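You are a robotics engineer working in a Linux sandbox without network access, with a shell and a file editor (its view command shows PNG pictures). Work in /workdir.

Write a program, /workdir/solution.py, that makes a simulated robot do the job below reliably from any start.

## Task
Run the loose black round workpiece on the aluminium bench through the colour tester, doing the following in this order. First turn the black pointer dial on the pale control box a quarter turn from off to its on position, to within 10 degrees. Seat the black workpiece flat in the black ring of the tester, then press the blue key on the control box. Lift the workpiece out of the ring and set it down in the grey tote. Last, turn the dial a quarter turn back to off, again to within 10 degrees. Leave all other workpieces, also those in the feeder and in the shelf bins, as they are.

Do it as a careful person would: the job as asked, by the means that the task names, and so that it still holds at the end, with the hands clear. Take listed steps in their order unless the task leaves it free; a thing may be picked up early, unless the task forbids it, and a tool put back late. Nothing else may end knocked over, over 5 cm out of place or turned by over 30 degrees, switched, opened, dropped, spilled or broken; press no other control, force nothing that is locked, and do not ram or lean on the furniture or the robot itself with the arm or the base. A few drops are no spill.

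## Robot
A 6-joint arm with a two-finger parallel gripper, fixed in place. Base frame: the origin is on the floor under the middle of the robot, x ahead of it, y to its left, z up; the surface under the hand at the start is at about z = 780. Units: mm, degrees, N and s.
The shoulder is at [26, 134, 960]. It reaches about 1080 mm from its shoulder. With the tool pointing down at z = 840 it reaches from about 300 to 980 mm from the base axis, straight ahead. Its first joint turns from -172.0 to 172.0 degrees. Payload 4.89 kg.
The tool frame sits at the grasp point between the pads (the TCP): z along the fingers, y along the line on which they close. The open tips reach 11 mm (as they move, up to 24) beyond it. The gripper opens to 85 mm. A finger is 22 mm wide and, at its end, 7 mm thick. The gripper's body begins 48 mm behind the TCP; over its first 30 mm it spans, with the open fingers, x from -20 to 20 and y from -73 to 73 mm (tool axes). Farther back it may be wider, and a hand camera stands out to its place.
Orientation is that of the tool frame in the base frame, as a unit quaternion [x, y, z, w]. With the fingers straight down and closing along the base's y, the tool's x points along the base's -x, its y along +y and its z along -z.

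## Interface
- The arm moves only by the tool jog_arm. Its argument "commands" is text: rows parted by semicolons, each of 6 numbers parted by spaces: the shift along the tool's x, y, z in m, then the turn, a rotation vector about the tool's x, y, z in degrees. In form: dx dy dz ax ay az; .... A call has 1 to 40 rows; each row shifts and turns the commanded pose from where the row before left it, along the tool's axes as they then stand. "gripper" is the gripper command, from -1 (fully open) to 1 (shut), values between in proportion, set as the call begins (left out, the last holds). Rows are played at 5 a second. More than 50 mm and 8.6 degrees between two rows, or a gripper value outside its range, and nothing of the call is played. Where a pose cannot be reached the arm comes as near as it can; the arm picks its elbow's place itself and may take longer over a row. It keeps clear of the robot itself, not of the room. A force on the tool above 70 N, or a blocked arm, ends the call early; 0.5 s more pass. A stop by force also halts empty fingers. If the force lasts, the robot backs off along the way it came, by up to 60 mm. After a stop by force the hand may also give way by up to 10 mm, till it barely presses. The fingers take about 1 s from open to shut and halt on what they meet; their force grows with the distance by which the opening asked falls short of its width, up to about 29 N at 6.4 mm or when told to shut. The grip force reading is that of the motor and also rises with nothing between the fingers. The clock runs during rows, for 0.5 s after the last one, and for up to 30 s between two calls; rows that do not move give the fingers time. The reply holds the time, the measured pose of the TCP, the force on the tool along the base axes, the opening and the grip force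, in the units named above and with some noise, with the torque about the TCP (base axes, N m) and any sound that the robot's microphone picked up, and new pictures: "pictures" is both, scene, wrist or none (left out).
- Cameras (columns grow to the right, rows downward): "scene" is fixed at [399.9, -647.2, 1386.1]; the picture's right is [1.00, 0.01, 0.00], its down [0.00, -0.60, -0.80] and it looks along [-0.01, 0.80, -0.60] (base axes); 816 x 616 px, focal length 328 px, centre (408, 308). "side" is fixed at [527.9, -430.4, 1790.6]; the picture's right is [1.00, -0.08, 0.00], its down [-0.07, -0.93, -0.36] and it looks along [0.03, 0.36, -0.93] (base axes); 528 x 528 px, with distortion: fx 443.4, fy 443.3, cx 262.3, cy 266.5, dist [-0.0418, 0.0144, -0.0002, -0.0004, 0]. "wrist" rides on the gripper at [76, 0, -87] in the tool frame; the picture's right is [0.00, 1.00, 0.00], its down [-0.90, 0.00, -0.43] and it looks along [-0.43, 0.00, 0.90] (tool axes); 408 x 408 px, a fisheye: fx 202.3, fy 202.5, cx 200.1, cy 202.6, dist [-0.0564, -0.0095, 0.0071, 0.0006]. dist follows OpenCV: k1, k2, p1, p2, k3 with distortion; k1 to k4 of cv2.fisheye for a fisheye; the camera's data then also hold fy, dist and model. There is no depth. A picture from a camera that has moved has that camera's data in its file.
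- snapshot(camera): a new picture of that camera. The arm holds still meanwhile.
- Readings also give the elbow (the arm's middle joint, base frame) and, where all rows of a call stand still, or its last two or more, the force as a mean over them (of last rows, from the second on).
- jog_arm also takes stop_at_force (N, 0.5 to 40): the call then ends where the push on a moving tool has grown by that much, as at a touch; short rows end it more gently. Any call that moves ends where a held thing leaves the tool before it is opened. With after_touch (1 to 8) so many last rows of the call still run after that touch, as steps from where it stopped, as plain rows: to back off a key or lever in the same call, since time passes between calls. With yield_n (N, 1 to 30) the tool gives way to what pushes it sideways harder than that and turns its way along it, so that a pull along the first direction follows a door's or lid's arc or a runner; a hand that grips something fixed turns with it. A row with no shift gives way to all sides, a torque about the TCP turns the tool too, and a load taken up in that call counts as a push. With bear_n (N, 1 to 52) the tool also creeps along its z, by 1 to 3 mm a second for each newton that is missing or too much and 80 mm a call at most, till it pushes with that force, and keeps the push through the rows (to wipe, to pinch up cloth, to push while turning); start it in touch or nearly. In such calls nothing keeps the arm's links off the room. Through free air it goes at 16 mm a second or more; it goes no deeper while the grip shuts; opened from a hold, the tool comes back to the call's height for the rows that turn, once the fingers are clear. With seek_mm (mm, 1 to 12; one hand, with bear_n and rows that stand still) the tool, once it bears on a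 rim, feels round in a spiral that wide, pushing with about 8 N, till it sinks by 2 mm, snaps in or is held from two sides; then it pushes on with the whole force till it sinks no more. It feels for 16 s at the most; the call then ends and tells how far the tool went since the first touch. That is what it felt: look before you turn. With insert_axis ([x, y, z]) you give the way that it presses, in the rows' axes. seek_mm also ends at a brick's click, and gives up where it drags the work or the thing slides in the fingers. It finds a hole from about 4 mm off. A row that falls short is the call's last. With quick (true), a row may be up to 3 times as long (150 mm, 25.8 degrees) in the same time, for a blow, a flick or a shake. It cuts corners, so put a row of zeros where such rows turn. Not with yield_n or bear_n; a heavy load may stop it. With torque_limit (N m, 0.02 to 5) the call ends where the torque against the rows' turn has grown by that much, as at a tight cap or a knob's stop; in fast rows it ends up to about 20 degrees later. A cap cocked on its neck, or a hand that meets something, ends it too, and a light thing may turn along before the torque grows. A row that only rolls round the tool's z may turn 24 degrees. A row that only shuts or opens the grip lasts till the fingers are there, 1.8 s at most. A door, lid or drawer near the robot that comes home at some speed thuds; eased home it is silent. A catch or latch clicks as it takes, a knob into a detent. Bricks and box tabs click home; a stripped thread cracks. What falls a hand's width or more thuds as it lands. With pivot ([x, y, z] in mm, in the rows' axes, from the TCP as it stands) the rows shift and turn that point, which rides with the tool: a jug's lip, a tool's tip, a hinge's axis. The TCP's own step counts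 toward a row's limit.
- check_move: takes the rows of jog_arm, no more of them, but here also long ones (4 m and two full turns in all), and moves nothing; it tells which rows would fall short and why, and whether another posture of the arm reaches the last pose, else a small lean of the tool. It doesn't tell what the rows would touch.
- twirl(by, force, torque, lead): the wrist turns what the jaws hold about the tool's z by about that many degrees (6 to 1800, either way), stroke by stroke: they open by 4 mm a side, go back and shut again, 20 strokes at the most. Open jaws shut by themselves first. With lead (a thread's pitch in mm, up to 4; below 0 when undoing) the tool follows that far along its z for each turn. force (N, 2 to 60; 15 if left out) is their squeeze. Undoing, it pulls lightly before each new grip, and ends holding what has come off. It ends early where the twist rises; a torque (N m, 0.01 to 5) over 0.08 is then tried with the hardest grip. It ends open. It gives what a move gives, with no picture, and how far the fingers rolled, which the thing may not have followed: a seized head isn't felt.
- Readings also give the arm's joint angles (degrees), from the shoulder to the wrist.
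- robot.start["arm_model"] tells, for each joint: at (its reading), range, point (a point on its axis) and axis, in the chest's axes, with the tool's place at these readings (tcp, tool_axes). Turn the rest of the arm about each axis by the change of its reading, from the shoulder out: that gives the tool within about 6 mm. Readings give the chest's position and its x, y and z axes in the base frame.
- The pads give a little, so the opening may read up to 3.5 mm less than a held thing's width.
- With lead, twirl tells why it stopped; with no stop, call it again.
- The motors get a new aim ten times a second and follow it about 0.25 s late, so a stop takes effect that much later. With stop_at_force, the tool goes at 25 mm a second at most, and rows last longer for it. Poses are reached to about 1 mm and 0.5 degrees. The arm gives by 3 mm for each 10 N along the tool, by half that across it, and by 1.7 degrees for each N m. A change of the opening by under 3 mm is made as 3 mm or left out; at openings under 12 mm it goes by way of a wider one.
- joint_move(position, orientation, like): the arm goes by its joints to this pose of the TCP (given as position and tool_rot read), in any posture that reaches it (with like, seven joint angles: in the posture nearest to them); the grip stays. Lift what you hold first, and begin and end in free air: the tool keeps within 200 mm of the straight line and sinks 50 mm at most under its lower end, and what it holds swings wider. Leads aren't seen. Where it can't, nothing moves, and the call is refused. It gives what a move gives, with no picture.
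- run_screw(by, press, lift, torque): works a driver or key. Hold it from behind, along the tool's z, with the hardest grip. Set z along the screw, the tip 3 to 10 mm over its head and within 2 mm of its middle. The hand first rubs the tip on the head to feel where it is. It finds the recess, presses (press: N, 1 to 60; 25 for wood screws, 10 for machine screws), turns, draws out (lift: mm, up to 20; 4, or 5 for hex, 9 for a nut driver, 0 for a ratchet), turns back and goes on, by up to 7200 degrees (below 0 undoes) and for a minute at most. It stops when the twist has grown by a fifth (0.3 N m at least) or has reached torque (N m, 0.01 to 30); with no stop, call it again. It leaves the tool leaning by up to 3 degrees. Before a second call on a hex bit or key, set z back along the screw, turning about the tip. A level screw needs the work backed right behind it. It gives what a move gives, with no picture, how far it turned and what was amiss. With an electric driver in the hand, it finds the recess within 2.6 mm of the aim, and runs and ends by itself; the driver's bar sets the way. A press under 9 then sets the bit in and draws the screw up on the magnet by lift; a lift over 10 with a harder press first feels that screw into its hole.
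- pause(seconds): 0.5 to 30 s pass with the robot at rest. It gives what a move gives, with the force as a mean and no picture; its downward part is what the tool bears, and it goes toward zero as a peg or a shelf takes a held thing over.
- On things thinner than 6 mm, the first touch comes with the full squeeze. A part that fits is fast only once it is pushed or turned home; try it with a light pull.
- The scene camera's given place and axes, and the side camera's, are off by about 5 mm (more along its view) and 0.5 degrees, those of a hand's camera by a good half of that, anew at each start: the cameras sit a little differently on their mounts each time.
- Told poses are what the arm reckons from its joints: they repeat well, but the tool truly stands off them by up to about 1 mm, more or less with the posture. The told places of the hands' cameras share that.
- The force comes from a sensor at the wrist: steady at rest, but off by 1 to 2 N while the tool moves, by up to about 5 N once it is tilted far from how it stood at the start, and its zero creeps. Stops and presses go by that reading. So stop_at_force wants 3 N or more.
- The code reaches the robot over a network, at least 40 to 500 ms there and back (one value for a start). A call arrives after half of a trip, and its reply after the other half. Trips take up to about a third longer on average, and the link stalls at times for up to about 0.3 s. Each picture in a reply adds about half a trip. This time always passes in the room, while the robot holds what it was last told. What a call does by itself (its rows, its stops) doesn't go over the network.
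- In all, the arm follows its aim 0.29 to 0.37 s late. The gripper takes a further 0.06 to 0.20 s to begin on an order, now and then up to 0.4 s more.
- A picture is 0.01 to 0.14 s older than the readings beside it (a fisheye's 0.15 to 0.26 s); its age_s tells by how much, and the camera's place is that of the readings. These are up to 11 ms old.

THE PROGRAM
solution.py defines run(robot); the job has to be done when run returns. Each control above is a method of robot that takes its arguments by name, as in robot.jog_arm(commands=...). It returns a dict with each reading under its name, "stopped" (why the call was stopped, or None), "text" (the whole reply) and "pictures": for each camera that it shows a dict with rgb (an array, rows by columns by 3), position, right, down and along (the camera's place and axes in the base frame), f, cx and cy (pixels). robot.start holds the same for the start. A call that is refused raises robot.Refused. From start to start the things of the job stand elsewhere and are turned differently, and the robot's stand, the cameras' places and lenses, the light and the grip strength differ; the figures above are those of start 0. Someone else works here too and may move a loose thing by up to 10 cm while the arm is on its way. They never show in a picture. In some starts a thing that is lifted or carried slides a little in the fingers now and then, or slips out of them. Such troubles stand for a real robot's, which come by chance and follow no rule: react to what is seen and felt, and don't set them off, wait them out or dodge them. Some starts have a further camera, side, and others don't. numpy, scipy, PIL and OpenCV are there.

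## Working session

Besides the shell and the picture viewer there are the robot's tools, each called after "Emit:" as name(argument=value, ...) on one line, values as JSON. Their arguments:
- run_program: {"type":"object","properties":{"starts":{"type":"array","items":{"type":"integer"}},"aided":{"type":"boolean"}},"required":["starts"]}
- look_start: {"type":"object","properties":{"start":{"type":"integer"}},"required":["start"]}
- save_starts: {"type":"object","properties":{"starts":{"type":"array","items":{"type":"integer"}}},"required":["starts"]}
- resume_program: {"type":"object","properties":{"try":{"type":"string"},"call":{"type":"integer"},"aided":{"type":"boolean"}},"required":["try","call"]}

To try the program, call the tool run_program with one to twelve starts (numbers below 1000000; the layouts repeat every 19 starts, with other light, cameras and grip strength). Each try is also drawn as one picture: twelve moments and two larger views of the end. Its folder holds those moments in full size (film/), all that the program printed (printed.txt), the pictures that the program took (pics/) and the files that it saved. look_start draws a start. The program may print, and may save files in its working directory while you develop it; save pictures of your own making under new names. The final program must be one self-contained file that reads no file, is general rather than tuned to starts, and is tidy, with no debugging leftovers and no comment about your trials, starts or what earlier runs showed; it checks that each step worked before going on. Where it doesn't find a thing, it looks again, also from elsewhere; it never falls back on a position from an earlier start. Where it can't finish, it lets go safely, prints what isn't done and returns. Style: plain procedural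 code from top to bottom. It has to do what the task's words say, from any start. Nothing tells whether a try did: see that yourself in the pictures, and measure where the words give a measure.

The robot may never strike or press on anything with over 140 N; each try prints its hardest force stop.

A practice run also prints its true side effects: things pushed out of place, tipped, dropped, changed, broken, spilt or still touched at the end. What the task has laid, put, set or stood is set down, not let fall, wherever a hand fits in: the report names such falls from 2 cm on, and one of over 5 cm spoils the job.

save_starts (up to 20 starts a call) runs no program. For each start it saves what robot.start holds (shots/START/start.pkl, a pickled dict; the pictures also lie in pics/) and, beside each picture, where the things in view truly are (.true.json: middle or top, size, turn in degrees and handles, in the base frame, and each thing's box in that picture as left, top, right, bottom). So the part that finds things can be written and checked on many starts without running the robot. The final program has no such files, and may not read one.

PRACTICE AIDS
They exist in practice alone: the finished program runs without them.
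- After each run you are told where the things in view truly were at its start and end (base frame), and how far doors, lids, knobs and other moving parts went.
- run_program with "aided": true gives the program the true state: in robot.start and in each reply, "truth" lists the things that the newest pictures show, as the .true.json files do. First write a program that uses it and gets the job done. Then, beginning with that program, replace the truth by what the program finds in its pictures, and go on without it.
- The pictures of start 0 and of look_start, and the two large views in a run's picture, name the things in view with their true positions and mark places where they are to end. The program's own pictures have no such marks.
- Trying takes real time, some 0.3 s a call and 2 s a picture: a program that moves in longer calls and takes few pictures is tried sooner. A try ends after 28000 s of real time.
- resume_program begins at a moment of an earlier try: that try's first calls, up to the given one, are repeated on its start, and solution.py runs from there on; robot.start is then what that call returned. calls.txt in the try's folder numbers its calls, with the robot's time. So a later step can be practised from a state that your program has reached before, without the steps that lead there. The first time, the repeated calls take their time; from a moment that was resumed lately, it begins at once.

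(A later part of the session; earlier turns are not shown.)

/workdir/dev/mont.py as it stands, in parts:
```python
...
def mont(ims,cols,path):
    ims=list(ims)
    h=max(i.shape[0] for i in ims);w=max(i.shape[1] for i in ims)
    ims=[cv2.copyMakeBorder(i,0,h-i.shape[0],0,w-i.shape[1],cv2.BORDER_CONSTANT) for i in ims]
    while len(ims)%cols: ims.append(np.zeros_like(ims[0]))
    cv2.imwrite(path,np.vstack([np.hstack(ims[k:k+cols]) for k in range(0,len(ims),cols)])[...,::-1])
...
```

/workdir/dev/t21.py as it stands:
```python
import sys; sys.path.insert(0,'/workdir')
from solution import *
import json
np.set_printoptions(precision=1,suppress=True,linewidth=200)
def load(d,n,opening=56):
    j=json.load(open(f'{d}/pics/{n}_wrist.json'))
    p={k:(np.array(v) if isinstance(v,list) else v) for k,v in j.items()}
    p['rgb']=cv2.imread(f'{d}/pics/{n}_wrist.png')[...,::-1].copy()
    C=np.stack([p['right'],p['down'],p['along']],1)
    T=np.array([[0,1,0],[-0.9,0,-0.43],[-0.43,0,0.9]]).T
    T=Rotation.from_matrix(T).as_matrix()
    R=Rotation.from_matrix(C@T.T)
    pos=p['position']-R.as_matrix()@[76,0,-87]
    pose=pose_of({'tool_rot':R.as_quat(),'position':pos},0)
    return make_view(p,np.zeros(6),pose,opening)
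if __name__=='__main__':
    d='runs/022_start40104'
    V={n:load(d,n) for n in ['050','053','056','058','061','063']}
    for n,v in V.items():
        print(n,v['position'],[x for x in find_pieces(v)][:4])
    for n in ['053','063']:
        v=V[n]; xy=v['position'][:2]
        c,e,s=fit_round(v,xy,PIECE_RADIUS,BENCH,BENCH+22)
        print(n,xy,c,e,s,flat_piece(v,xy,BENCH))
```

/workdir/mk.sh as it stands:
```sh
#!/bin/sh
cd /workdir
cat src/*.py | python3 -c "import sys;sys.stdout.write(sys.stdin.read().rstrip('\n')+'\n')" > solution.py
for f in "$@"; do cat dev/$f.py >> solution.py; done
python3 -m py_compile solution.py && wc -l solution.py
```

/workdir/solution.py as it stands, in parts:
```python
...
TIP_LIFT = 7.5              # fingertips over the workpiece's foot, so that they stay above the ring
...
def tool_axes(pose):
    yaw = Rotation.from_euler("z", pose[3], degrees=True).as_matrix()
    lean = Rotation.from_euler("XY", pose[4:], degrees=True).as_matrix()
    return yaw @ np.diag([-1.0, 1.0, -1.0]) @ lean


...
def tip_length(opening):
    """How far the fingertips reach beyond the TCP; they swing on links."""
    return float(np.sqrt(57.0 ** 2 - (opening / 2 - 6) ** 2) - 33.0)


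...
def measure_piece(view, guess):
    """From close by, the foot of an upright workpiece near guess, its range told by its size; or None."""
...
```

```bash
cd /workdir && wc -c runs/02[45]*/printed.txt | tail -21; cat > dev/t24.py <<'E'
import glob,json,os,sys,cv2,numpy as np
sys.path.insert(0,'/workdir/dev');from mont import mont,lab
ims=[]
for d in sorted(glob.glob('runs/02[45]_*')):
    c=[f for f in sorted(glob.glob(d+'/pics/*_wrist.json')) if 960<json.load(open(f))['position'][2]<975]
    print(d,[os.path.basename(f)[:3] for f in c])
    im=cv2.imread(c[-1].replace('.json','.png'))[...,::-1]
    ims.append(lab(im[30:270,80:320],d[-5:]+' '+os.path.basename(c[-1])[:3]))
mont(ims,7,'v/m.png')
d='runs/025_start50216'
fs=sorted(glob.glob(d+'/pics/*_wrist.png'))
ims=[lab(cv2.resize(cv2.imread(f)[...,::-1],(236,236)),os.path.basename(f)[:3]) for f in fs[12:]]
mont(ims,7,'v/m2.png')
E
python3 dev/t24.py
```

```text
0 runs/024_start50201/printed.txt
0 runs/024_start50202/printed.txt
0 runs/024_start50203/printed.txt
0 runs/024_start50204/printed.txt
0 runs/024_start50205/printed.txt
0 runs/024_start50206/printed.txt
0 runs/024_start50207/printed.txt
0 runs/024_start50208/printed.txt
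0 runs/024_start50209/printed.txt
0 runs/024_start50210/printed.txt
0 runs/025_start50211/printed.txt
0 runs/025_start50212/printed.txt
0 runs/025_start50213/printed.txt
0 runs/025_start50214/printed.txt
0 runs/025_start50215/printed.txt
0 runs/025_start50216/printed.txt
0 runs/025_start50217/printed.txt
0 runs/025_start50218/printed.txt
0 runs/025_start50219/printed.txt
0 total
runs/024_start50201 ['020', '065', '076', '079']
runs/024_start50202 ['025', '069', '079', '083']
runs/024_start50203 ['025', '081', '090', '094']
runs/024_start50204 ['025', '083', '093', '096']
runs/024_start50205 ['025', '070', '080', '084']
runs/024_start50206 ['025', '070', '080', '084']
runs/024_start50207 ['025', '098', '107', '111']
runs/024_start50208 ['022', '079', '089', '092']
runs/024_start50209 ['025', '097', '106', '110']
runs/024_start50210 ['025', '070', '080', '084']
runs/025_start50211 ['025', '069', '079', '083']
runs/025_start50212 ['025', '084', '094', '097']
runs/025_start50213 ['025', '070', '080', '084']
runs/025_start50214 ['020', '065', '076', '079']
runs/025_start50215 ['025', '070', '081', '084']
runs/025_start50216 ['025', '137', '146', '149']
runs/025_start50217 ['025', '070', '080', '084']
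runs/025_start50218 ['025', '071', '081', '085']
runs/025_start50219 ['025', '070', '080', '084']
```

View /workdir/v/m.png

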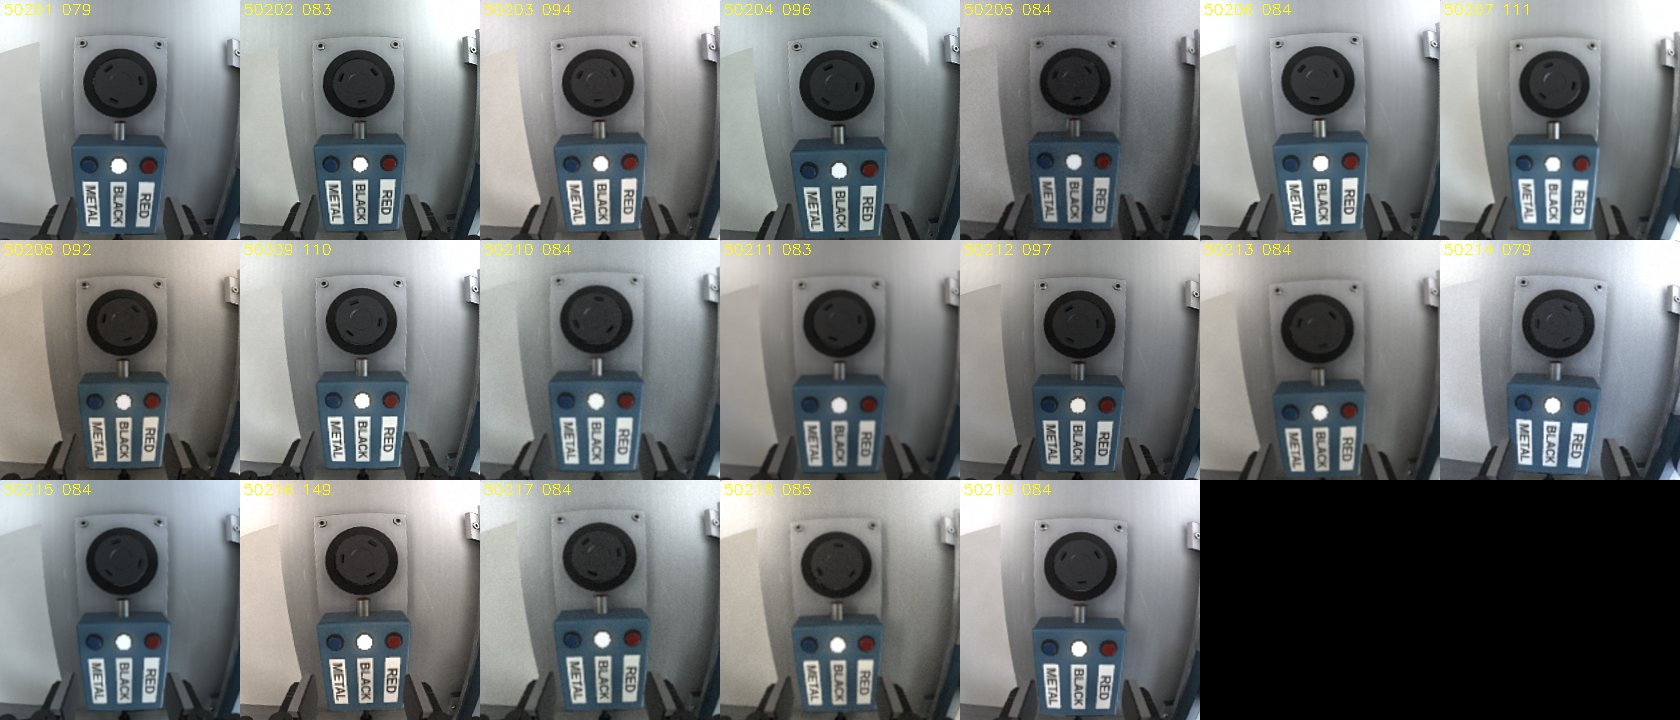

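View /workdir/v/m2.png

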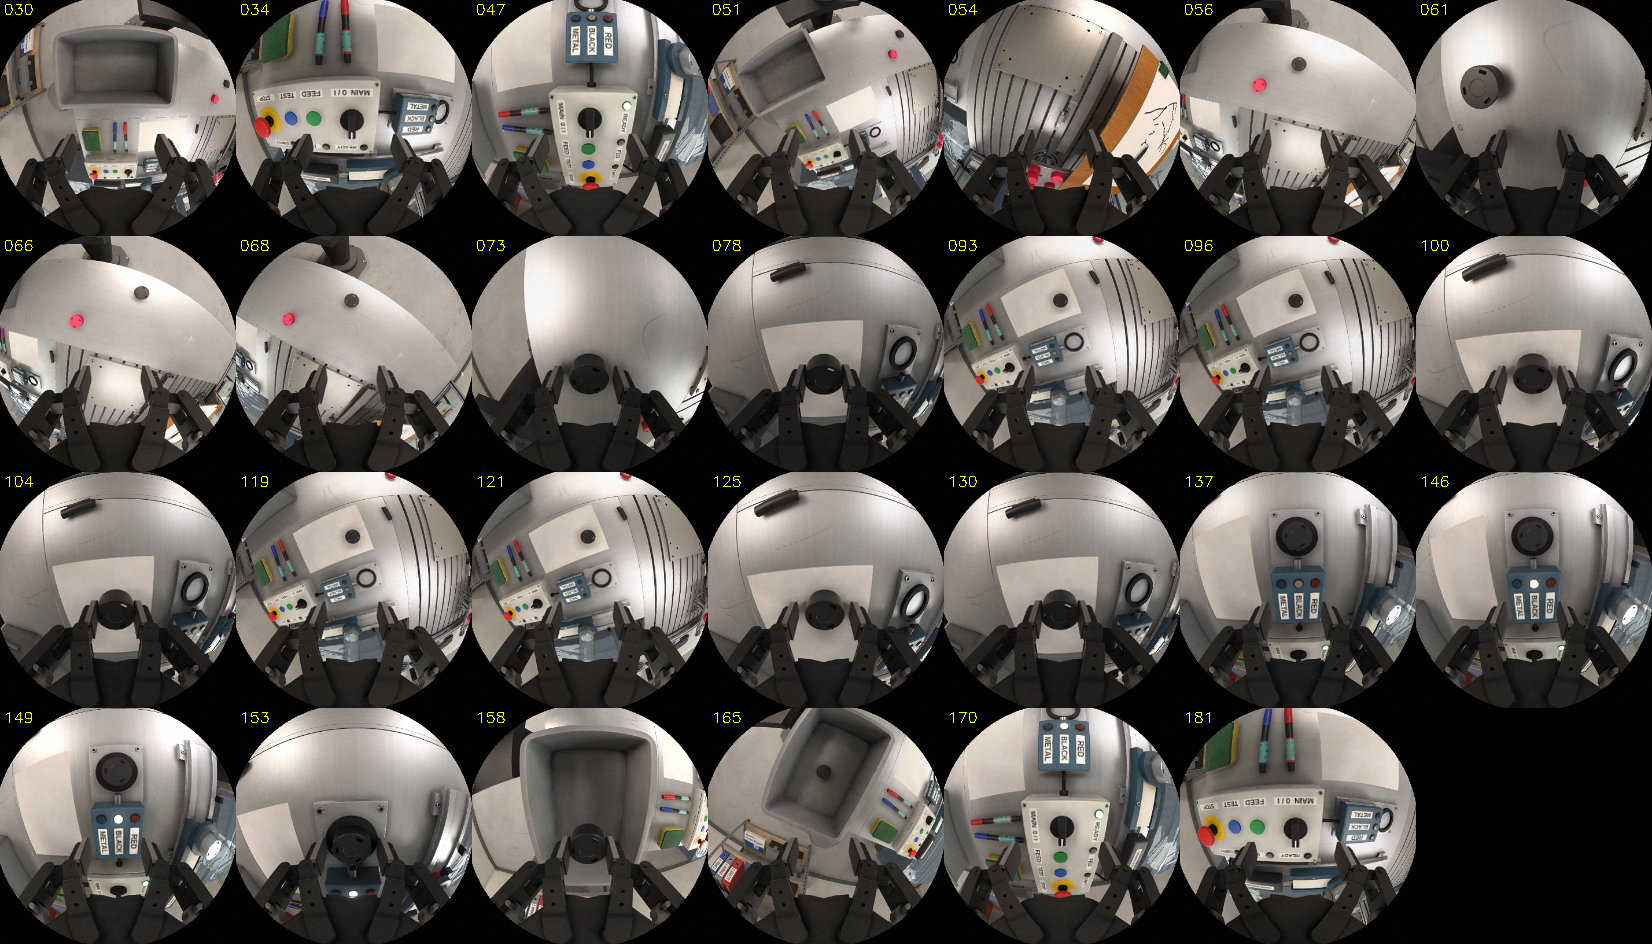

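```bash
cd /workdir && cat dev/harness.py rep.py; cat > dev/t25.py <<'E'
import glob,json,os,sys,cv2,numpy as np
sys.path.insert(0,'/workdir/dev');from mont import mont,lab
ims=[]
for d in ['runs/024_start50207','runs/024_start50209','runs/024_start50203','runs/024_start50204','runs/024_start50208','runs/025_start50212']:
    fs=sorted(glob.glob(d+'/pics/*_wrist.png'))
    fs=fs[:-8][-9:]
    ims+=[lab(cv2.resize(cv2.imread(f)[...,::-1],(190,190)),d[-3:]+' '+os.path.basename(f)[:3]) for f in fs]
mont(ims,9,'v/m.png')
E
python3 dev/t25.py
```

```text
# ======== development harness (never part of the final program)
import pickle as _pk, time as _tm, functools as _ft
_LOG = open('trace.txt', 'w'); _PICS = []; _DEPTH = [0]; _TRUTH = {}; _STACK = []
np.set_printoptions(precision=1, suppress=True, linewidth=200)
def _s(x):
    if isinstance(x, SimpleNamespace): return ''
    if isinstance(x, dict): return 'view#%s' % x.get('n')
    if isinstance(x, (float, np.floating)): return '%.2f' % x
    if isinstance(x, (tuple, list)): return '(' + ','.join(_s(v) for v in x[:8]) + ')'
    return str(x)
def _w(*a): print('  ' * _DEPTH[0] + ' '.join(map(str, a)), file=_LOG, flush=True)
def _wrap(name, leaf):
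    f = globals()[name]
    def g(*a, **k):
        if not leaf: _w('>', name, *map(_s, a)); _DEPTH[0] += 1; _STACK.append(name)
        t = _tm.process_time()
        try: r = f(*a, **k)
        finally:
            if not leaf: _DEPTH[0] -= 1; _STACK.pop()
        if leaf: _w(name, *[_s(v) for v in a[:4] if not isinstance(v, SimpleNamespace)], '=', _s(r), '[%.1fs]' % (_tm.process_time() - t))
        elif r is not None: _w('<', name, _s(r))
        return r
    globals()[name] = g
for _n in 'find_panel find_ring find_tote find_pieces measure_piece flat_piece piece_on_edge is_dark piece_at_ring lamp_brightness pointer_angle sensor_heading plan_grasp'.split(): _wrap(_n, True)
for _n in 'locate_tote locate_panel locate_tester locate_piece reach_round pick_up lay_aside carry check_hold set_down turn_dial seat_piece press_key test_piece put_in_tote withdraw'.split(): _wrap(_n, False)
_look0, _take0, _run0 = look, take_reading, run
_JOB = []; _CALLS = [0]
def _truth(r):
    seen = set()
    for t in r.get('truth') or []:
        if t['name'] not in seen: _TRUTH[t['name']] = t
        seen.add(t['name'])
def look(job):
    r = job.robot.snapshot(camera='wrist'); _CALLS[0] += 1; _truth(r)
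    v = make_view(r['pictures']['wrist'], job.mount, job.pose, job.reading['grip_width']); v['n'] = len(_PICS)
    _PICS.append(dict(picture=r['pictures']['wrist'], mount=job.mount, pose=job.pose, opening=job.reading['grip_width'], truth=r.get('truth'), where=_STACK[-1] if _STACK else ''))
    b = [t for t in r.get('truth') or [] if t['name'] == 'round workpiece']
    _w('look #%d' % v['n'], *(['true piece', b[0]['centre'], b[0].get('tilt')] if b else []))
    return v
def take_reading(job, r):
    _take0(job, r)
    if not _JOB: _JOB.append(job)
    else: _CALLS[0] += 1
    _w('c%d t%.0f' % (_CALLS[0], r['clock']), job.pose, 'w', r['grip_width'], 'F', r['ft_force'], r.get('heard') or '', (r['stopped'] or '')[:90])
def run(robot):
    try: _run0(robot)
    finally:
        _pk.dump(_PICS, open('pics.pkl', 'wb'))
        _w('JOB', {k: v for k, v in vars(_JOB[0]).items() if k not in ('robot', 'reading')})
import sys,glob,re
for d in sorted(glob.glob(f'/workdir/runs/{sys.argv[1]}_*')):
    T=open(d+'/trace.txt').read(); pr=open(d+'/printed.txt').read().strip()
    c=lambda s:len(re.findall(s,T))
    stops=[m for m in re.findall(r'\[ ?[\d.]+ +[-\d.]+ +([\d.]+) .*stopped in row \d+: the (\w+)',T)]
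    print(d.split('/')[-1],'looks',c('look #'),'reach',c('> reach_round'),'set',c('> set_down'),'key',c('> press_key'),'clicks',c('click'),'tote',c('find_tote'),'panel',c('find_panel')-4,'ring',c('find_ring')-1,'None',c('measure_piece.*None'),'stops',' '.join(z+w[0] for z,w in stops),'lamp',re.findall(r'lamp_b.*= ([\d.]+)',T),'grasp',[' '.join(x.split()[3::2]) for x in re.findall(r'plan_grasp.*= \[(.*?)\]',T)],pr[-200:])
```

View /workdir/v/m.png

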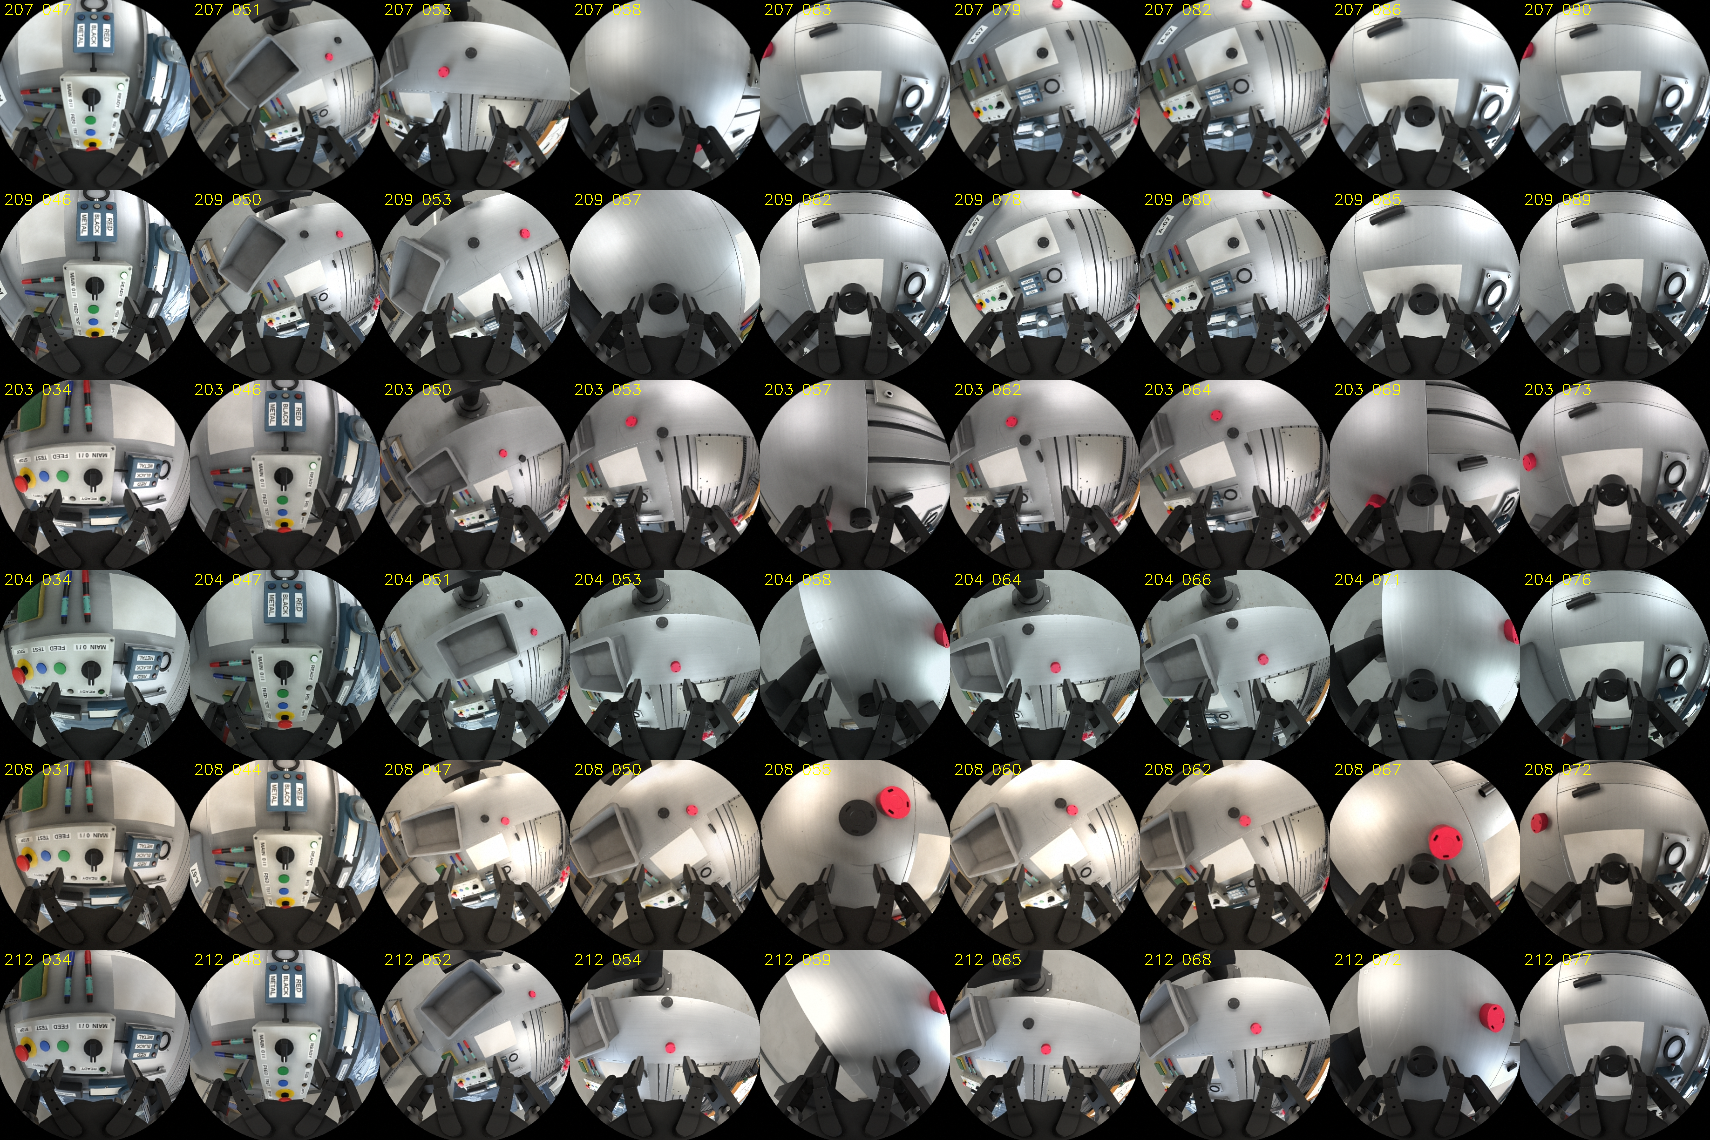

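```bash
cd /workdir && cp solution.py dev/final_v2.py && md5sum solution.py && ./mk.sh harness
```

```text
cf7864bfe736ead81f4ad237c2d8d1d4  solution.py
1038 solution.py
```

Emit:
run_program(starts=[50207,50209,50216], aided=true)

```text
start 50207: the program ran to its end; ended at 203 s after 95 calls; force stops 0; side effects: none; picture: runs/026_start50207/film.png
truly, at the start (base frame, mm): main switch middle [822.0, -268.0, 845.0], turned to 0.0 degrees (shut 0.0, open 90.0); round workpiece middle [427.0, 156.0, 791.0], turned 136.0 degrees; tester nest top [825.0, -60.0, 790.0], turned -90.0 degrees; TEST key middle [820.0, -366.0, 837.0], slid to -0.0 (shut 0.0, open 2.0); crate top [441.0, -279.0, 784.0], turned 107.0 degrees; round workpiece middle [500.0, 60.0, 791.0], turned -90.0 degrees; marker cap middle [652.0, 60.0, 787.0], turned -83.0 degrees
truly, at the end (base frame, mm): main switch middle [822.0, -268.0, 845.0], turned to 0.0 degrees (shut 0.0, open 90.0); round workpiece middle [447.0, -297.0, 795.0], turned 153.0 degrees; tester nest top [825.0, -60.0, 790.0], turned -90.0 degrees; TEST key middle [820.0, -366.0, 837.0], slid to -0.0 (shut 0.0, open 2.0); crate top [441.0, -279.0, 784.0], turned 107.0 degrees; FEED key middle [820.0, -325.0, 837.0], slid to -0.0 (shut 0.0, open 2.0); emergency stop button middle [825.0, -418.0, 859.0], slid to 0.0 (shut 0.0, open 6.0); round workpiece middle [980.0, -160.0, 856.0], turned -10.0 degrees; feeder pusher middle [980.0, -237.0, 812.0], slid to 0.0 (shut 0.0, open 75.0); round workpiece middle [980.0, -160.0, 834.0], turned -50.0 degrees; red ink marker middle [678.0, -278.0, 787.0], turned -87.0 degrees; blue ink marker middle [678.0, -322.0, 787.0], turned -93.0 degrees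; sponge middle [670.0, -410.0, 796.0]; marker cap middle [625.0, -281.0, 789.0], turned -87.0 degrees; marker cap middle [625.0, -319.0, 789.0], turned -93.0 degrees; pen test card middle [678.0, -120.0, 780.0], turned -88.0 degrees
truly, parts that move: main switch turns from 0 (shut) to 90 (open) degrees: 0 at the start, 0 to 90 on the way, 0 at the end; TEST key slides from 0 (shut) to 2 (open) mm: -0 at the start, -0 to 1.5 on the way, -0 at the end; FEED key slides from 0 (shut) to 2 (open) mm: -0 at the start, -0 to -0 on the way, -0 at the end; emergency stop button slides from 0 (shut) to 6 (open) mm: 0 at the start, 0 to 0 on the way, 0 at the end; feeder pusher slides from 0 (shut) to 75 (open) mm: 0 at the start, 0 to 0 on the way, 0 at the end; top bench drawer unit drawer slides from 0 (shut) to 455 (open) mm: 0 at the start, 0 to 0 on the way, 0 at the end

start 50209: the program ran to its end; ended at 183 s after 95 calls; force stops 0; side effects: none; picture: runs/026_start50209/film.png
truly, at the start (base frame, mm): main switch middle [772.0, -268.0, 845.0], turned to 0.0 degrees (shut 0.0, open 90.0); round workpiece middle [399.0, -49.0, 791.0], turned -127.0 degrees; tester nest top [775.0, -60.0, 790.0], turned -90.0 degrees; TEST key middle [770.0, -366.0, 837.0], slid to -0.0 (shut 0.0, open 2.0); crate top [379.0, -306.0, 784.0], turned 116.0 degrees; grey tote middle [379.0, -306.0, 840.0], turned 116.0 degrees; marker cap middle [575.0, -319.0, 789.0], turned -93.0 degrees; marker cap middle [575.0, -281.0, 789.0], turned -87.0 degrees; sponge middle [620.0, -410.0, 796.0]
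truly, at the end (base frame, mm): main switch middle [772.0, -268.0, 845.0], turned to 0.0 degrees (shut 0.0, open 90.0); round workpiece middle [387.0, -324.0, 795.0], turned -71.0 degrees; tester nest top [775.0, -60.0, 790.0], turned -90.0 degrees; TEST key middle [770.0, -366.0, 837.0], slid to -0.0 (shut 0.0, open 2.0); crate top [379.0, -306.0, 784.0], turned 116.0 degrees; FEED key middle [770.0, -325.0, 837.0], slid to -0.0 (shut 0.0, open 2.0); emergency stop button middle [775.0, -418.0, 859.0], slid to 0.0 (shut 0.0, open 6.0); round workpiece middle [930.0, -160.0, 856.0], turned -10.0 degrees; feeder pusher middle [930.0, -237.0, 812.0], slid to 0.0 (shut 0.0, open 75.0); round workpiece middle [930.0, -160.0, 834.0], turned -50.0 degrees; red ink marker middle [628.0, -278.0, 787.0], turned -87.0 degrees; blue ink marker middle [628.0, -322.0, 787.0], turned -93.0 degrees; marker cap middle [575.0, -281.0, 789.0], turned -87.0 degrees; sponge middle [620.0, -410.0, 796.0]; marker cap middle [575.0, -319.0, 789.0], turned -93.0 degrees; pen test card middle [628.0, -120.0, 780.0], turned -88.0 degrees
truly, parts that move: main switch turns from 0 (shut) to 90 (open) degrees: 0 at the start, 0 to 90 on the way, 0 at the end; TEST key slides from 0 (shut) to 2 (open) mm: -0 at the start, -0 to 1.5 on the way, -0 at the end; FEED key slides from 0 (shut) to 2 (open) mm: -0 at the start, -0 to -0 on the way, -0 at the end; emergency stop button slides from 0 (shut) to 6 (open) mm: 0 at the start, 0 to 0 on the way, 0 at the end; feeder pusher slides from 0 (shut) to 75 (open) mm: 0 at the start, 0 to 0 on the way, 0 at the end

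start 50216: the program ran to its end; ended at 190 s after 95 calls; force stops 0; side effects: none; picture: runs/026_start50216/film.png
truly, at the start (base frame, mm): main switch middle [772.0, -268.0, 845.0], turned to 0.0 degrees (shut 0.0, open 90.0); round workpiece middle [363.0, 232.0, 791.0], turned -27.0 degrees; tester nest top [775.0, -60.0, 790.0], turned -90.0 degrees; TEST key middle [770.0, -366.0, 837.0], slid to -0.0 (shut 0.0, open 2.0); crate top [352.0, -309.0, 784.0], turned -92.0 degrees; grey tote middle [352.0, -309.0, 840.0], turned -92.0 degrees
truly, at the end (base frame, mm): main switch middle [772.0, -268.0, 845.0], turned to 0.0 degrees (shut 0.0, open 90.0); round workpiece middle [352.0, -328.0, 795.0], turned -32.0 degrees; tester nest top [775.0, -60.0, 790.0], turned -90.0 degrees; TEST key middle [770.0, -366.0, 837.0], slid to -0.0 (shut 0.0, open 2.0); crate top [352.0, -309.0, 784.0], turned -92.0 degrees; FEED key middle [770.0, -325.0, 837.0], slid to -0.0 (shut 0.0, open 2.0); emergency stop button middle [775.0, -418.0, 859.0], slid to 0.0 (shut 0.0, open 6.0); round workpiece middle [930.0, -160.0, 856.0], turned -10.0 degrees; feeder pusher middle [930.0, -237.0, 812.0], slid to 0.0 (shut 0.0, open 75.0); round workpiece middle [930.0, -160.0, 834.0], turned -50.0 degrees; red ink marker middle [628.0, -278.0, 787.0], turned -87.0 degrees; blue ink marker middle [628.0, -322.0, 787.0], turned -93.0 degrees; marker cap middle [575.0, -281.0, 789.0], turned -87.0 degrees; sponge middle [620.0, -410.0, 796.0]; marker cap middle [575.0, -319.0, 789.0], turned -93.0 degrees; pen test card middle [628.0, -120.0, 780.0], turned -88.0 degrees
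truly, parts that move: main switch turns from 0 (shut) to 90 (open) degrees: 0 at the start, 0 to 89.9 on the way, 0 at the end; TEST key slides from 0 (shut) to 2 (open) mm: -0 at the start, -0 to 1.5 on the way, -0 at the end; FEED key slides from 0 (shut) to 2 (open) mm: -0 at the start, -0 to -0 on the way, -0 at the end; emergency stop button slides from 0 (shut) to 6 (open) mm: 0 at the start, 0 to 0 on the way, 0 at the end; feeder pusher slides from 0 (shut) to 75 (open) mm: 0 at the start, 0 to 0 on the way, 0 at the end; clip handle turns from -1 (shut) to 23 (open) degrees: -1.1 at the start, -1.1 to -1.1 on the way, -1.1 at the end
```

Emit:
run_program(starts=[50207,50209,50216])

```text
start 50207: the program ran to its end; ended at 202 s after 95 calls; force stops 0; side effects: none; picture: runs/027_start50207/film.png
truly, at the start (base frame, mm): main switch middle [822.0, -268.0, 845.0], turned to 0.0 degrees (shut 0.0, open 90.0); round workpiece middle [427.0, 156.0, 791.0], turned 136.0 degrees; tester nest top [825.0, -60.0, 790.0], turned -90.0 degrees; TEST key middle [820.0, -366.0, 837.0], slid to -0.0 (shut 0.0, open 2.0); crate top [441.0, -279.0, 784.0], turned 107.0 degrees; round workpiece middle [500.0, 60.0, 791.0], turned -90.0 degrees; marker cap middle [652.0, 60.0, 787.0], turned -83.0 degrees
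truly, at the end (base frame, mm): main switch middle [822.0, -268.0, 845.0], turned to 0.0 degrees (shut 0.0, open 90.0); round workpiece middle [447.0, -300.0, 795.0], turned 160.0 degrees; tester nest top [825.0, -60.0, 790.0], turned -90.0 degrees; TEST key middle [820.0, -366.0, 837.0], slid to -0.0 (shut 0.0, open 2.0); crate top [441.0, -279.0, 784.0], turned 107.0 degrees; FEED key middle [820.0, -325.0, 837.0], slid to -0.0 (shut 0.0, open 2.0); emergency stop button middle [825.0, -418.0, 859.0], slid to 0.0 (shut 0.0, open 6.0); round workpiece middle [980.0, -160.0, 856.0], turned -10.0 degrees; feeder pusher middle [980.0, -237.0, 812.0], slid to 0.0 (shut 0.0, open 75.0); red ink marker middle [678.0, -278.0, 787.0], turned -87.0 degrees; blue ink marker middle [678.0, -322.0, 787.0], turned -93.0 degrees; sponge middle [670.0, -410.0, 796.0]; marker cap middle [625.0, -281.0, 789.0], turned -87.0 degrees; marker cap middle [625.0, -319.0, 789.0], turned -93.0 degrees; pen test card middle [678.0, -120.0, 780.0], turned -88.0 degrees; grey tote middle [441.0, -279.0, 840.0], turned 107.0 degrees
truly, parts that move: main switch turns from 0 (shut) to 90 (open) degrees: 0 at the start, 0 to 90 on the way, 0 at the end; TEST key slides from 0 (shut) to 2 (open) mm: -0 at the start, -0 to 1.5 on the way, -0 at the end; FEED key slides from 0 (shut) to 2 (open) mm: -0 at the start, -0 to -0 on the way, -0 at the end; emergency stop button slides from 0 (shut) to 6 (open) mm: 0 at the start, 0 to 0 on the way, 0 at the end; feeder pusher slides from 0 (shut) to 75 (open) mm: 0 at the start, 0 to 0 on the way, 0 at the end; top bench drawer unit drawer slides from 0 (shut) to 455 (open) mm: 0 at the start, 0 to 0 on the way, 0 at the end

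start 50209: the program ran to its end; ended at 183 s after 95 calls; force stops 0; side effects: none; picture: runs/027_start50209/film.png
truly, at the start (base frame, mm): main switch middle [772.0, -268.0, 845.0], turned to 0.0 degrees (shut 0.0, open 90.0); round workpiece middle [399.0, -49.0, 791.0], turned -127.0 degrees; tester nest top [775.0, -60.0, 790.0], turned -90.0 degrees; TEST key middle [770.0, -366.0, 837.0], slid to -0.0 (shut 0.0, open 2.0); crate top [379.0, -306.0, 784.0], turned 116.0 degrees; grey tote middle [379.0, -306.0, 840.0], turned 116.0 degrees; marker cap middle [575.0, -319.0, 789.0], turned -93.0 degrees; marker cap middle [575.0, -281.0, 789.0], turned -87.0 degrees; sponge middle [620.0, -410.0, 796.0]
truly, at the end (base frame, mm): main switch middle [772.0, -268.0, 845.0], turned to 0.4 degrees (shut 0.0, open 90.0); round workpiece middle [388.0, -324.0, 795.0], turned -74.0 degrees; tester nest top [775.0, -60.0, 790.0], turned -90.0 degrees; TEST key middle [770.0, -366.0, 837.0], slid to -0.0 (shut 0.0, open 2.0); crate top [379.0, -306.0, 784.0], turned 116.0 degrees; FEED key middle [770.0, -325.0, 837.0], slid to -0.0 (shut 0.0, open 2.0); emergency stop button middle [775.0, -418.0, 859.0], slid to 0.0 (shut 0.0, open 6.0); round workpiece middle [930.0, -160.0, 856.0], turned -10.0 degrees; feeder pusher middle [930.0, -237.0, 812.0], slid to 0.0 (shut 0.0, open 75.0); round workpiece middle [930.0, -160.0, 834.0], turned -50.0 degrees; red ink marker middle [628.0, -278.0, 787.0], turned -87.0 degrees; blue ink marker middle [628.0, -322.0, 787.0], turned -93.0 degrees; marker cap middle [575.0, -281.0, 789.0], turned -87.0 degrees; sponge middle [620.0, -410.0, 796.0]; marker cap middle [575.0, -319.0, 789.0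], turned -93.0 degrees; pen test card middle [628.0, -120.0, 780.0], turned -88.0 degrees
truly, parts that move: main switch turns from 0 (shut) to 90 (open) degrees: 0 at the start, 0 to 90 on the way, 0.4 at the end; TEST key slides from 0 (shut) to 2 (open) mm: -0 at the start, -0 to 1.4 on the way, -0 at the end; FEED key slides from 0 (shut) to 2 (open) mm: -0 at the start, -0 to -0 on the way, -0 at the end; emergency stop button slides from 0 (shut) to 6 (open) mm: 0 at the start, 0 to 0 on the way, 0 at the end; feeder pusher slides from 0 (shut) to 75 (open) mm: 0 at the start, 0 to 0 on the way, 0 at the end

start 50216: the program ran to its end; ended at 196 s after 97 calls; force stops 0; side effects: none; picture: runs/027_start50216/film.png
truly, at the start (base frame, mm): main switch middle [772.0, -268.0, 845.0], turned to 0.0 degrees (shut 0.0, open 90.0); round workpiece middle [363.0, 232.0, 791.0], turned -27.0 degrees; tester nest top [775.0, -60.0, 790.0], turned -90.0 degrees; TEST key middle [770.0, -366.0, 837.0], slid to -0.0 (shut 0.0, open 2.0); crate top [352.0, -309.0, 784.0], turned -92.0 degrees; grey tote middle [352.0, -309.0, 840.0], turned -92.0 degrees
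truly, at the end (base frame, mm): main switch middle [772.0, -268.0, 845.0], turned to 0.1 degrees (shut 0.0, open 90.0); round workpiece middle [352.0, -328.0, 795.0], turned -27.0 degrees; tester nest top [775.0, -60.0, 790.0], turned -90.0 degrees; TEST key middle [770.0, -366.0, 837.0], slid to -0.0 (shut 0.0, open 2.0); crate top [352.0, -309.0, 784.0], turned -92.0 degrees; FEED key middle [770.0, -325.0, 837.0], slid to -0.0 (shut 0.0, open 2.0); emergency stop button middle [775.0, -418.0, 859.0], slid to 0.0 (shut 0.0, open 6.0); round workpiece middle [930.0, -160.0, 856.0], turned -10.0 degrees; feeder pusher middle [930.0, -237.0, 812.0], slid to 0.0 (shut 0.0, open 75.0); round workpiece middle [930.0, -160.0, 834.0], turned -50.0 degrees; red ink marker middle [628.0, -278.0, 787.0], turned -87.0 degrees; blue ink marker middle [628.0, -322.0, 787.0], turned -93.0 degrees; marker cap middle [575.0, -281.0, 789.0], turned -87.0 degrees; sponge middle [620.0, -410.0, 796.0]; marker cap middle [575.0, -319.0, 789.0], turned -93.0 degrees; pen test card middle [628.0, -120.0, 780.0], turned -88.0 degrees
truly, parts that move: main switch turns from 0 (shut) to 90 (open) degrees: 0 at the start, 0 to 90 on the way, 0.1 at the end; TEST key slides from 0 (shut) to 2 (open) mm: -0 at the start, -0 to 1.5 on the way, -0 at the end; FEED key slides from 0 (shut) to 2 (open) mm: -0 at the start, -0 to -0 on the way, -0 at the end; emergency stop button slides from 0 (shut) to 6 (open) mm: 0 at the start, 0 to 0 on the way, 0 at the end; feeder pusher slides from 0 (shut) to 75 (open) mm: 0 at the start, 0 to 0 on the way, 0 at the end; clip handle turns from -1 (shut) to 23 (open) degrees: -1.1 at the start, -1.1 to -1.1 on the way, -1.1 at the end
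```

```bash
cd /workdir && cp dev/final_v2.py solution.py && for d in runs/025_start50216 runs/024_start50207 runs/024_start50209; do echo $d; awk '{printf "%s:%s%s ", $1,$2,($4=="snapshot"?"S":"")}' $d/calls.txt | cut -d' ' -f38-112; done; grep -n -A12 "> check_hold" runs/027_start50216/trace.txt | head -30
cat > dev/t26.py <<'E'
exec(open('/workdir/dev/t21.py').read().split("if __name__")[0])
import glob,os
for d in sorted(glob.glob('runs/02[45]_*')):
    out=[]
    for f in sorted(glob.glob(d+'/pics/*_wrist.json')):
        j=json.load(open(f)); z=j['position'][2]
        if 880<z<940 and j['along'][2]<-0.85:
            k=os.path.basename(f)[:3]; v=load(d,k,40); p=v['pose']
            hold=np.array([0,0,tip_length(40)+TIP_LIFT])
            foot=measure_piece(v,p[:3]+tool_axes(p)@hold)
            out.append(f"{k}@{z:.0f}:"+(str(tool_axes(p).T@(foot-p[:3])-hold) if foot is not None else 'None'))
    print(d[-5:],' '.join(out))
E
python3 dev/t26.py
```

```text
runs/025_start50216
38:68.6 39:71.9 40:72.1S 41:77.5 42:77.6S 43:81.3 44:81.4S 45:86.2 46:95.0 47:95.1S 48:96.1 49:97.4 50:101.9 51:102.0S 52:104.4 53:104.6S 54:110.0 55:118.7 56:118.8S 57:120.8 58:122.5 59:127.4 60:127.6S 61:130.0 62:131.2 63:134.3 64:135.8 65:137.9 66:139.0 67:140.6 68:143.6 69:144.9 70:145.8 71:147.1 72:150.8 73:151.0S 74:153.0 75:153.2S 76:157.4 77:166.1 78:166.3S 79:168.2 80:170.0 81:171.3 82:171.4S 83:173.8 84:175.0 85:177.7 86:179.3 87:181.4 88:182.5 89:184.0 90:187.1 91:188.3 92:189.3 93:190.6 94:194.3 95:194.4S 96:196.4 97:196.5S 98:200.7 99:209.4 100:209.5S 101:211.1 102:212.9 103:214.2 104:214.3S 105:216.7 106:217.8 107:221.4 108:222.7 109:225.2 110:225.3S 111:227.1 112:230.0
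runs/024_start50207
38:74.4 39:78.5 40:78.6S 41:82.4 42:82.6S 43:87.4 44:96.2 45:96.4S 46:98.8 47:100.7 48:104.5 49:104.7S 50:107.3 51:108.6 52:112.0 53:113.7 54:115.9 55:117.1 56:118.8 57:122.6 58:124.0 59:125.0 60:126.5 61:130.3 62:130.5S 63:132.6 64:132.8S 65:136.9 66:145.8 67:145.9S 68:148.3 69:150.2 70:151.6 71:151.8S 72:154.3 73:155.6 74:159.3 75:160.7 76:163.3 77:163.5S 78:165.4 79:168.5 80:169.7 81:172.8 82:174.2 83:176.0 84:179.1 85:179.2S 86:180.4 87:182.4 88:182.6S 89:184.7 90:193.2 91:193.3S 92:195.1 93:196.8 94:199.0 95:204.2 96:204.4S 97:206.0 98:212.2 99:215.9 100:217.1 101:219.8 102:219.9S 103:222.1 104:223.8 105:227.2 106:227.4S 107:229.3 108:230.5 109:232.8 110:234.4 111:239.2 112:241.1
runs/024_start50209
38:66.5 39:69.7 40:69.8S 41:72.3 42:72.3S 43:76.7 44:85.4 45:85.5S 46:87.6 47:89.3 48:92.2 49:92.2S 50:94.6 51:95.7 52:98.7 53:100.2 54:102.3 55:103.4 56:104.9 57:107.7 58:109.0 59:109.8 60:111.1 61:114.6 62:114.7S 63:116.7 64:116.7S 65:120.8 66:129.5 67:129.6S 68:131.7 69:133.4 70:134.7 71:134.8S 72:137.1 73:138.2 74:141.5 75:142.8 76:145.2 77:145.3S 78:147.0 79:149.9 80:151.0 81:154.0 82:155.3 83:157.1 84:160.0 85:160.1S 86:161.0 87:162.9 88:162.9S 89:164.8 90:173.1 91:173.2S 92:175.3 93:176.8 94:178.9 95:184.0 96:184.1S 97:185.4 98:191.4 99:194.8 100:196.1 101:198.6 102:198.6S 103:200.5 104:201.8 105:205.1 106:205.1S 107:206.9 108:207.9 109:210.0 110:211.5 111:216.2 112:217.4
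86:  > check_hold 
87-    look #18
88-    measure_piece view#18 [644.5 -59.9 817.2] = [643.5 -61.1 816.6] [0.0s]
89-  > set_down  [774.3 -59.4] 790.00 -92.00 3.00
90-    c52 t106 [775.9 -57.6 845.9 -91.8   0.    0. ] w 40.0 F [-1.4, -0.3, 0.0]  
91-    c53 t107 [776.1 -57.8 841.2 -92.3  -0.2   0. ] w 40.0 F [-0.3, -0.8, -0.2]  
92-    c54 t110 [775.7 -57.8 819.5 -92.3   0.    0. ] w 40.0 F [-0.5, -0.1, 1.4]  stopped in row 14: the force on the tool changed by as much as was asked; the commanded po
93-    c55 t112 [775.7 -57.8 819.5 -92.3   0.    0. ] w 55.6 F [-0.1, -0.3, 0.5]  
94-  < set_down True
95-  c56 t114 [ 771.1 -135.7  879.6  -91.8   -0.2    0. ] w 55.6 F [-0.1, -0.3, -1.2]  
96-  look #19
97-  piece_at_ring view#19 [774.3 -59.4] 268.00 = [775.3 -58.4] [0.0s]
98-< seat_piece view#19
50201 053@894:[ 1.4 -1.2 -3.8] 058@932:[ 1.4 -0.3 -3.6] 083@905:None
50202 057@894:[-0.1 -1.7 -0.9] 062@932:[-0.1  0.  -0.5] 087@906:None
50203 057@895:None 069@895:[ 1.2 -1.2 -0.7] 073@933:[ 1.  -1.2 -0.2] 098@907:None
50204 058@894:None 071@895:[-1.  -2.3 -8.9] 076@931:[-1.  -1.8 -8.7] 100@906:None
50205 058@894:None 063@932:[ 2.1 -3.4  1.1] 088@906:None
50206 058@895:[ 2.7 -1.3 -3.2] 063@932:[ 2.7 -0.4 -3.2] 088@906:None
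50207 058@893:[-2.  -5.4  1.1] 063@931:[-2.2 -5.6 -2.9] 086@894:[-2.  -4.8  1.4] 090@932:[-2.3 -5.6  1.9] 115@906:None
50208 055@895:None 067@895:[1.  0.5 3.6] 072@932:[1.1 0.7 3.6] 097@906:None
50209 057@896:[1.3 0.5 3.3] 062@934:[ 1.4 -0.4  3.3] 085@894:[1.6 0.5 1.7] 089@932:[ 1.8 -0.5  1.6] 114@906:None
50210 058@895:[ 4.  -4.5 -3.3] 063@931:[ 3.9 -3.9 -3. ] 088@906:None
50211 057@894:[ 1.7 -0.  -2.5] 062@932:[ 1.4 -0.4 -1.9] 087@906:None
50212 059@893:None 072@895:[-1.7 -1.4  1. ] 077@933:[-1.8  0.   1.3] 101@904:None
50213 058@894:[-5.5 -2.7 -4. ] 063@931:[-5.7 -1.7 -3.4] 088@906:None
50214 053@893:[ 1.5 -0.7 -3.8] 058@932:[ 1.4 -1.5  0.8] 083@906:None
50215 058@896:[2.7 2.  0.5] 063@934:[2.8 0.7 0.7] 088@906:None
50216 061@895:None 073@894:[ 1.9  1.2 -3.1] 078@933:[ 2.1 -0.1 -3.9] 100@895:[ 1.8  0.9 -2.6] 104@933:[ 1.9 -0.2 -2.3] 125@895:[ 1.5  0.8 -2.4] 130@932:[ 1.5 -0.2 -2.1] 153@906:None
50217 058@893:[ 6.1 -2.2 -5.2] 063@931:[ 6.  -0.3 -5. ] 088@906:None
50218 059@894:[-0.2 -4.2  1. ] 064@931:[-0.4 -4.2  1.4] 089@906:None
50219 058@895:[-0.5  1.2 -2.8] 063@932:[-0.6 -0.7 -2.6] 088@906:None
```

```bash
cd /workdir && cat > solution.py <<'E'
def run(robot):
    r = robot.start
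    print(r["position"], r["tool_rot"], r["ft_force"], r["moment"], r["grip_width"], r["stopped"], r.get("heard"))
    r = robot.snapshot(camera="wrist")
    for t in r.get("truth") or []:
        if t["name"] in ("round workpiece", "tester nest"):
            print(t)
E
```

```text
(no output)
```

Emit:
resume_program(try="025_start50216", call=63, aided=true)

```text
start 50216: the program ran to its end; ended at 135 s after 1 calls; force stops 0; side effects: piece black is still touched; picture: runs/028_start50216/film.png
truly, at the start (base frame, mm): main switch middle [772.0, -268.0, 845.0], turned to 0.0 degrees (shut 0.0, open 90.0); round workpiece middle [363.0, 232.0, 791.0], turned -27.0 degrees; tester nest top [775.0, -60.0, 790.0], turned -90.0 degrees; TEST key middle [770.0, -366.0, 837.0], slid to -0.0 (shut 0.0, open 2.0); crate top [352.0, -309.0, 784.0], turned -92.0 degrees; grey tote middle [352.0, -309.0, 840.0], turned -92.0 degrees
truly, at the end (base frame, mm): main switch middle [772.0, -268.0, 845.0], turned to 90.0 degrees (shut 0.0, open 90.0); round workpiece middle [775.0, -60.0, 801.0], turned -33.0 degrees; tester nest top [775.0, -60.0, 790.0], turned -90.0 degrees; TEST key middle [770.0, -366.0, 837.0], slid to -0.0 (shut 0.0, open 2.0); crate top [352.0, -309.0, 784.0], turned -92.0 degrees; pen test card middle [628.0, -120.0, 780.0], turned -88.0 degrees; round workpiece middle [930.0, -160.0, 811.0], turned -90.0 degrees; round workpiece middle [930.0, -160.0, 834.0], turned -50.0 degrees; round workpiece middle [930.0, -160.0, 856.0], turned -10.0 degrees; marker cap middle [602.0, 60.0, 787.0], turned -83.0 degrees; feeder pusher middle [930.0, -237.0, 812.0], slid to 0.0 (shut 0.0, open 75.0); red ink marker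 middle [628.0, -278.0, 787.0], turned -87.0 degrees; FEED key middle [770.0, -325.0, 837.0], slid to -0.0 (shut 0.0, open 2.0); blue ink marker middle [628.0, -322.0, 787.0], turned -93.0 degrees; marker cap middle [575.0, -281.0, 789.0], turned -87.0 degrees; marker cap middle [575.0, -319.0, 789.0], turned -93.0 degrees
truly, parts that move: main switch turns from 0 (shut) to 90 (open) degrees: 0 at the start, 0 to 90 on the way, 90 at the end; TEST key slides from 0 (shut) to 2 (open) mm: -0 at the start, -0 to -0 on the way, -0 at the end; FEED key slides from 0 (shut) to 2 (open) mm: -0 at the start, -0 to -0 on the way, -0 at the end; emergency stop button slides from 0 (shut) to 6 (open) mm: 0 at the start, 0 to 0 on the way, 0 at the end; feeder pusher slides from 0 (shut) to 75 (open) mm: 0 at the start, 0 to 0 on the way, 0 at the end; clip handle turns from -1 (shut) to 23 (open) degrees: -1.1 at the start, -1.1 to -1.1 on the way, -1.1 at the end; top bench drawer unit drawer slides from 0 (shut) to 455 (open) mm: 0 at the start, 0 to 0 on the way, 0 at the end
[774.9, -58.5, 823.5] [0.718, 0.696, 0.0, -0.001] [-0.7, -0.1, 0.7] [0.02, -0.1, 0.03] 39.6 stopped in row 12: the force on the tool changed by as much as was asked; the commanded pose now lies on the row's line, as far along as the tool got None
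{'name': 'round workpiece', 'centre': [775.0, -60.0, 801.0], 'size': [40.0, 40.0, 22.0], 'yaw': -33.0, 'tilt': 1, 'foot_top_z': [790.0, 813.0]}
{'name': 'tester nest', 'top': [775.0, -60.0, 790.0], 'size': [44.0, 44.0], 'yaw': -90.0}
{'name': 'round workpiece', 'centre': [930.0, -160.0, 811.0], 'size': [40.0, 40.0, 22.0], 'yaw': -90.0, 'tilt': 0, 'foot_top_z': [800.0, 822.0]}
{'name': 'round workpiece', 'centre': [930.0, -160.0, 834.0], 'size': [40.0, 40.0, 22.0], 'yaw': -50.0, 'tilt': 0, 'foot_top_z': [822.0, 845.0]}
{'name': 'round workpiece', 'centre': [930.0, -160.0, 856.0], 'size': [40.0, 40.0, 22.0], 'yaw': -10.0, 'tilt': 0, 'foot_top_z': [845.0, 867.0]}
```

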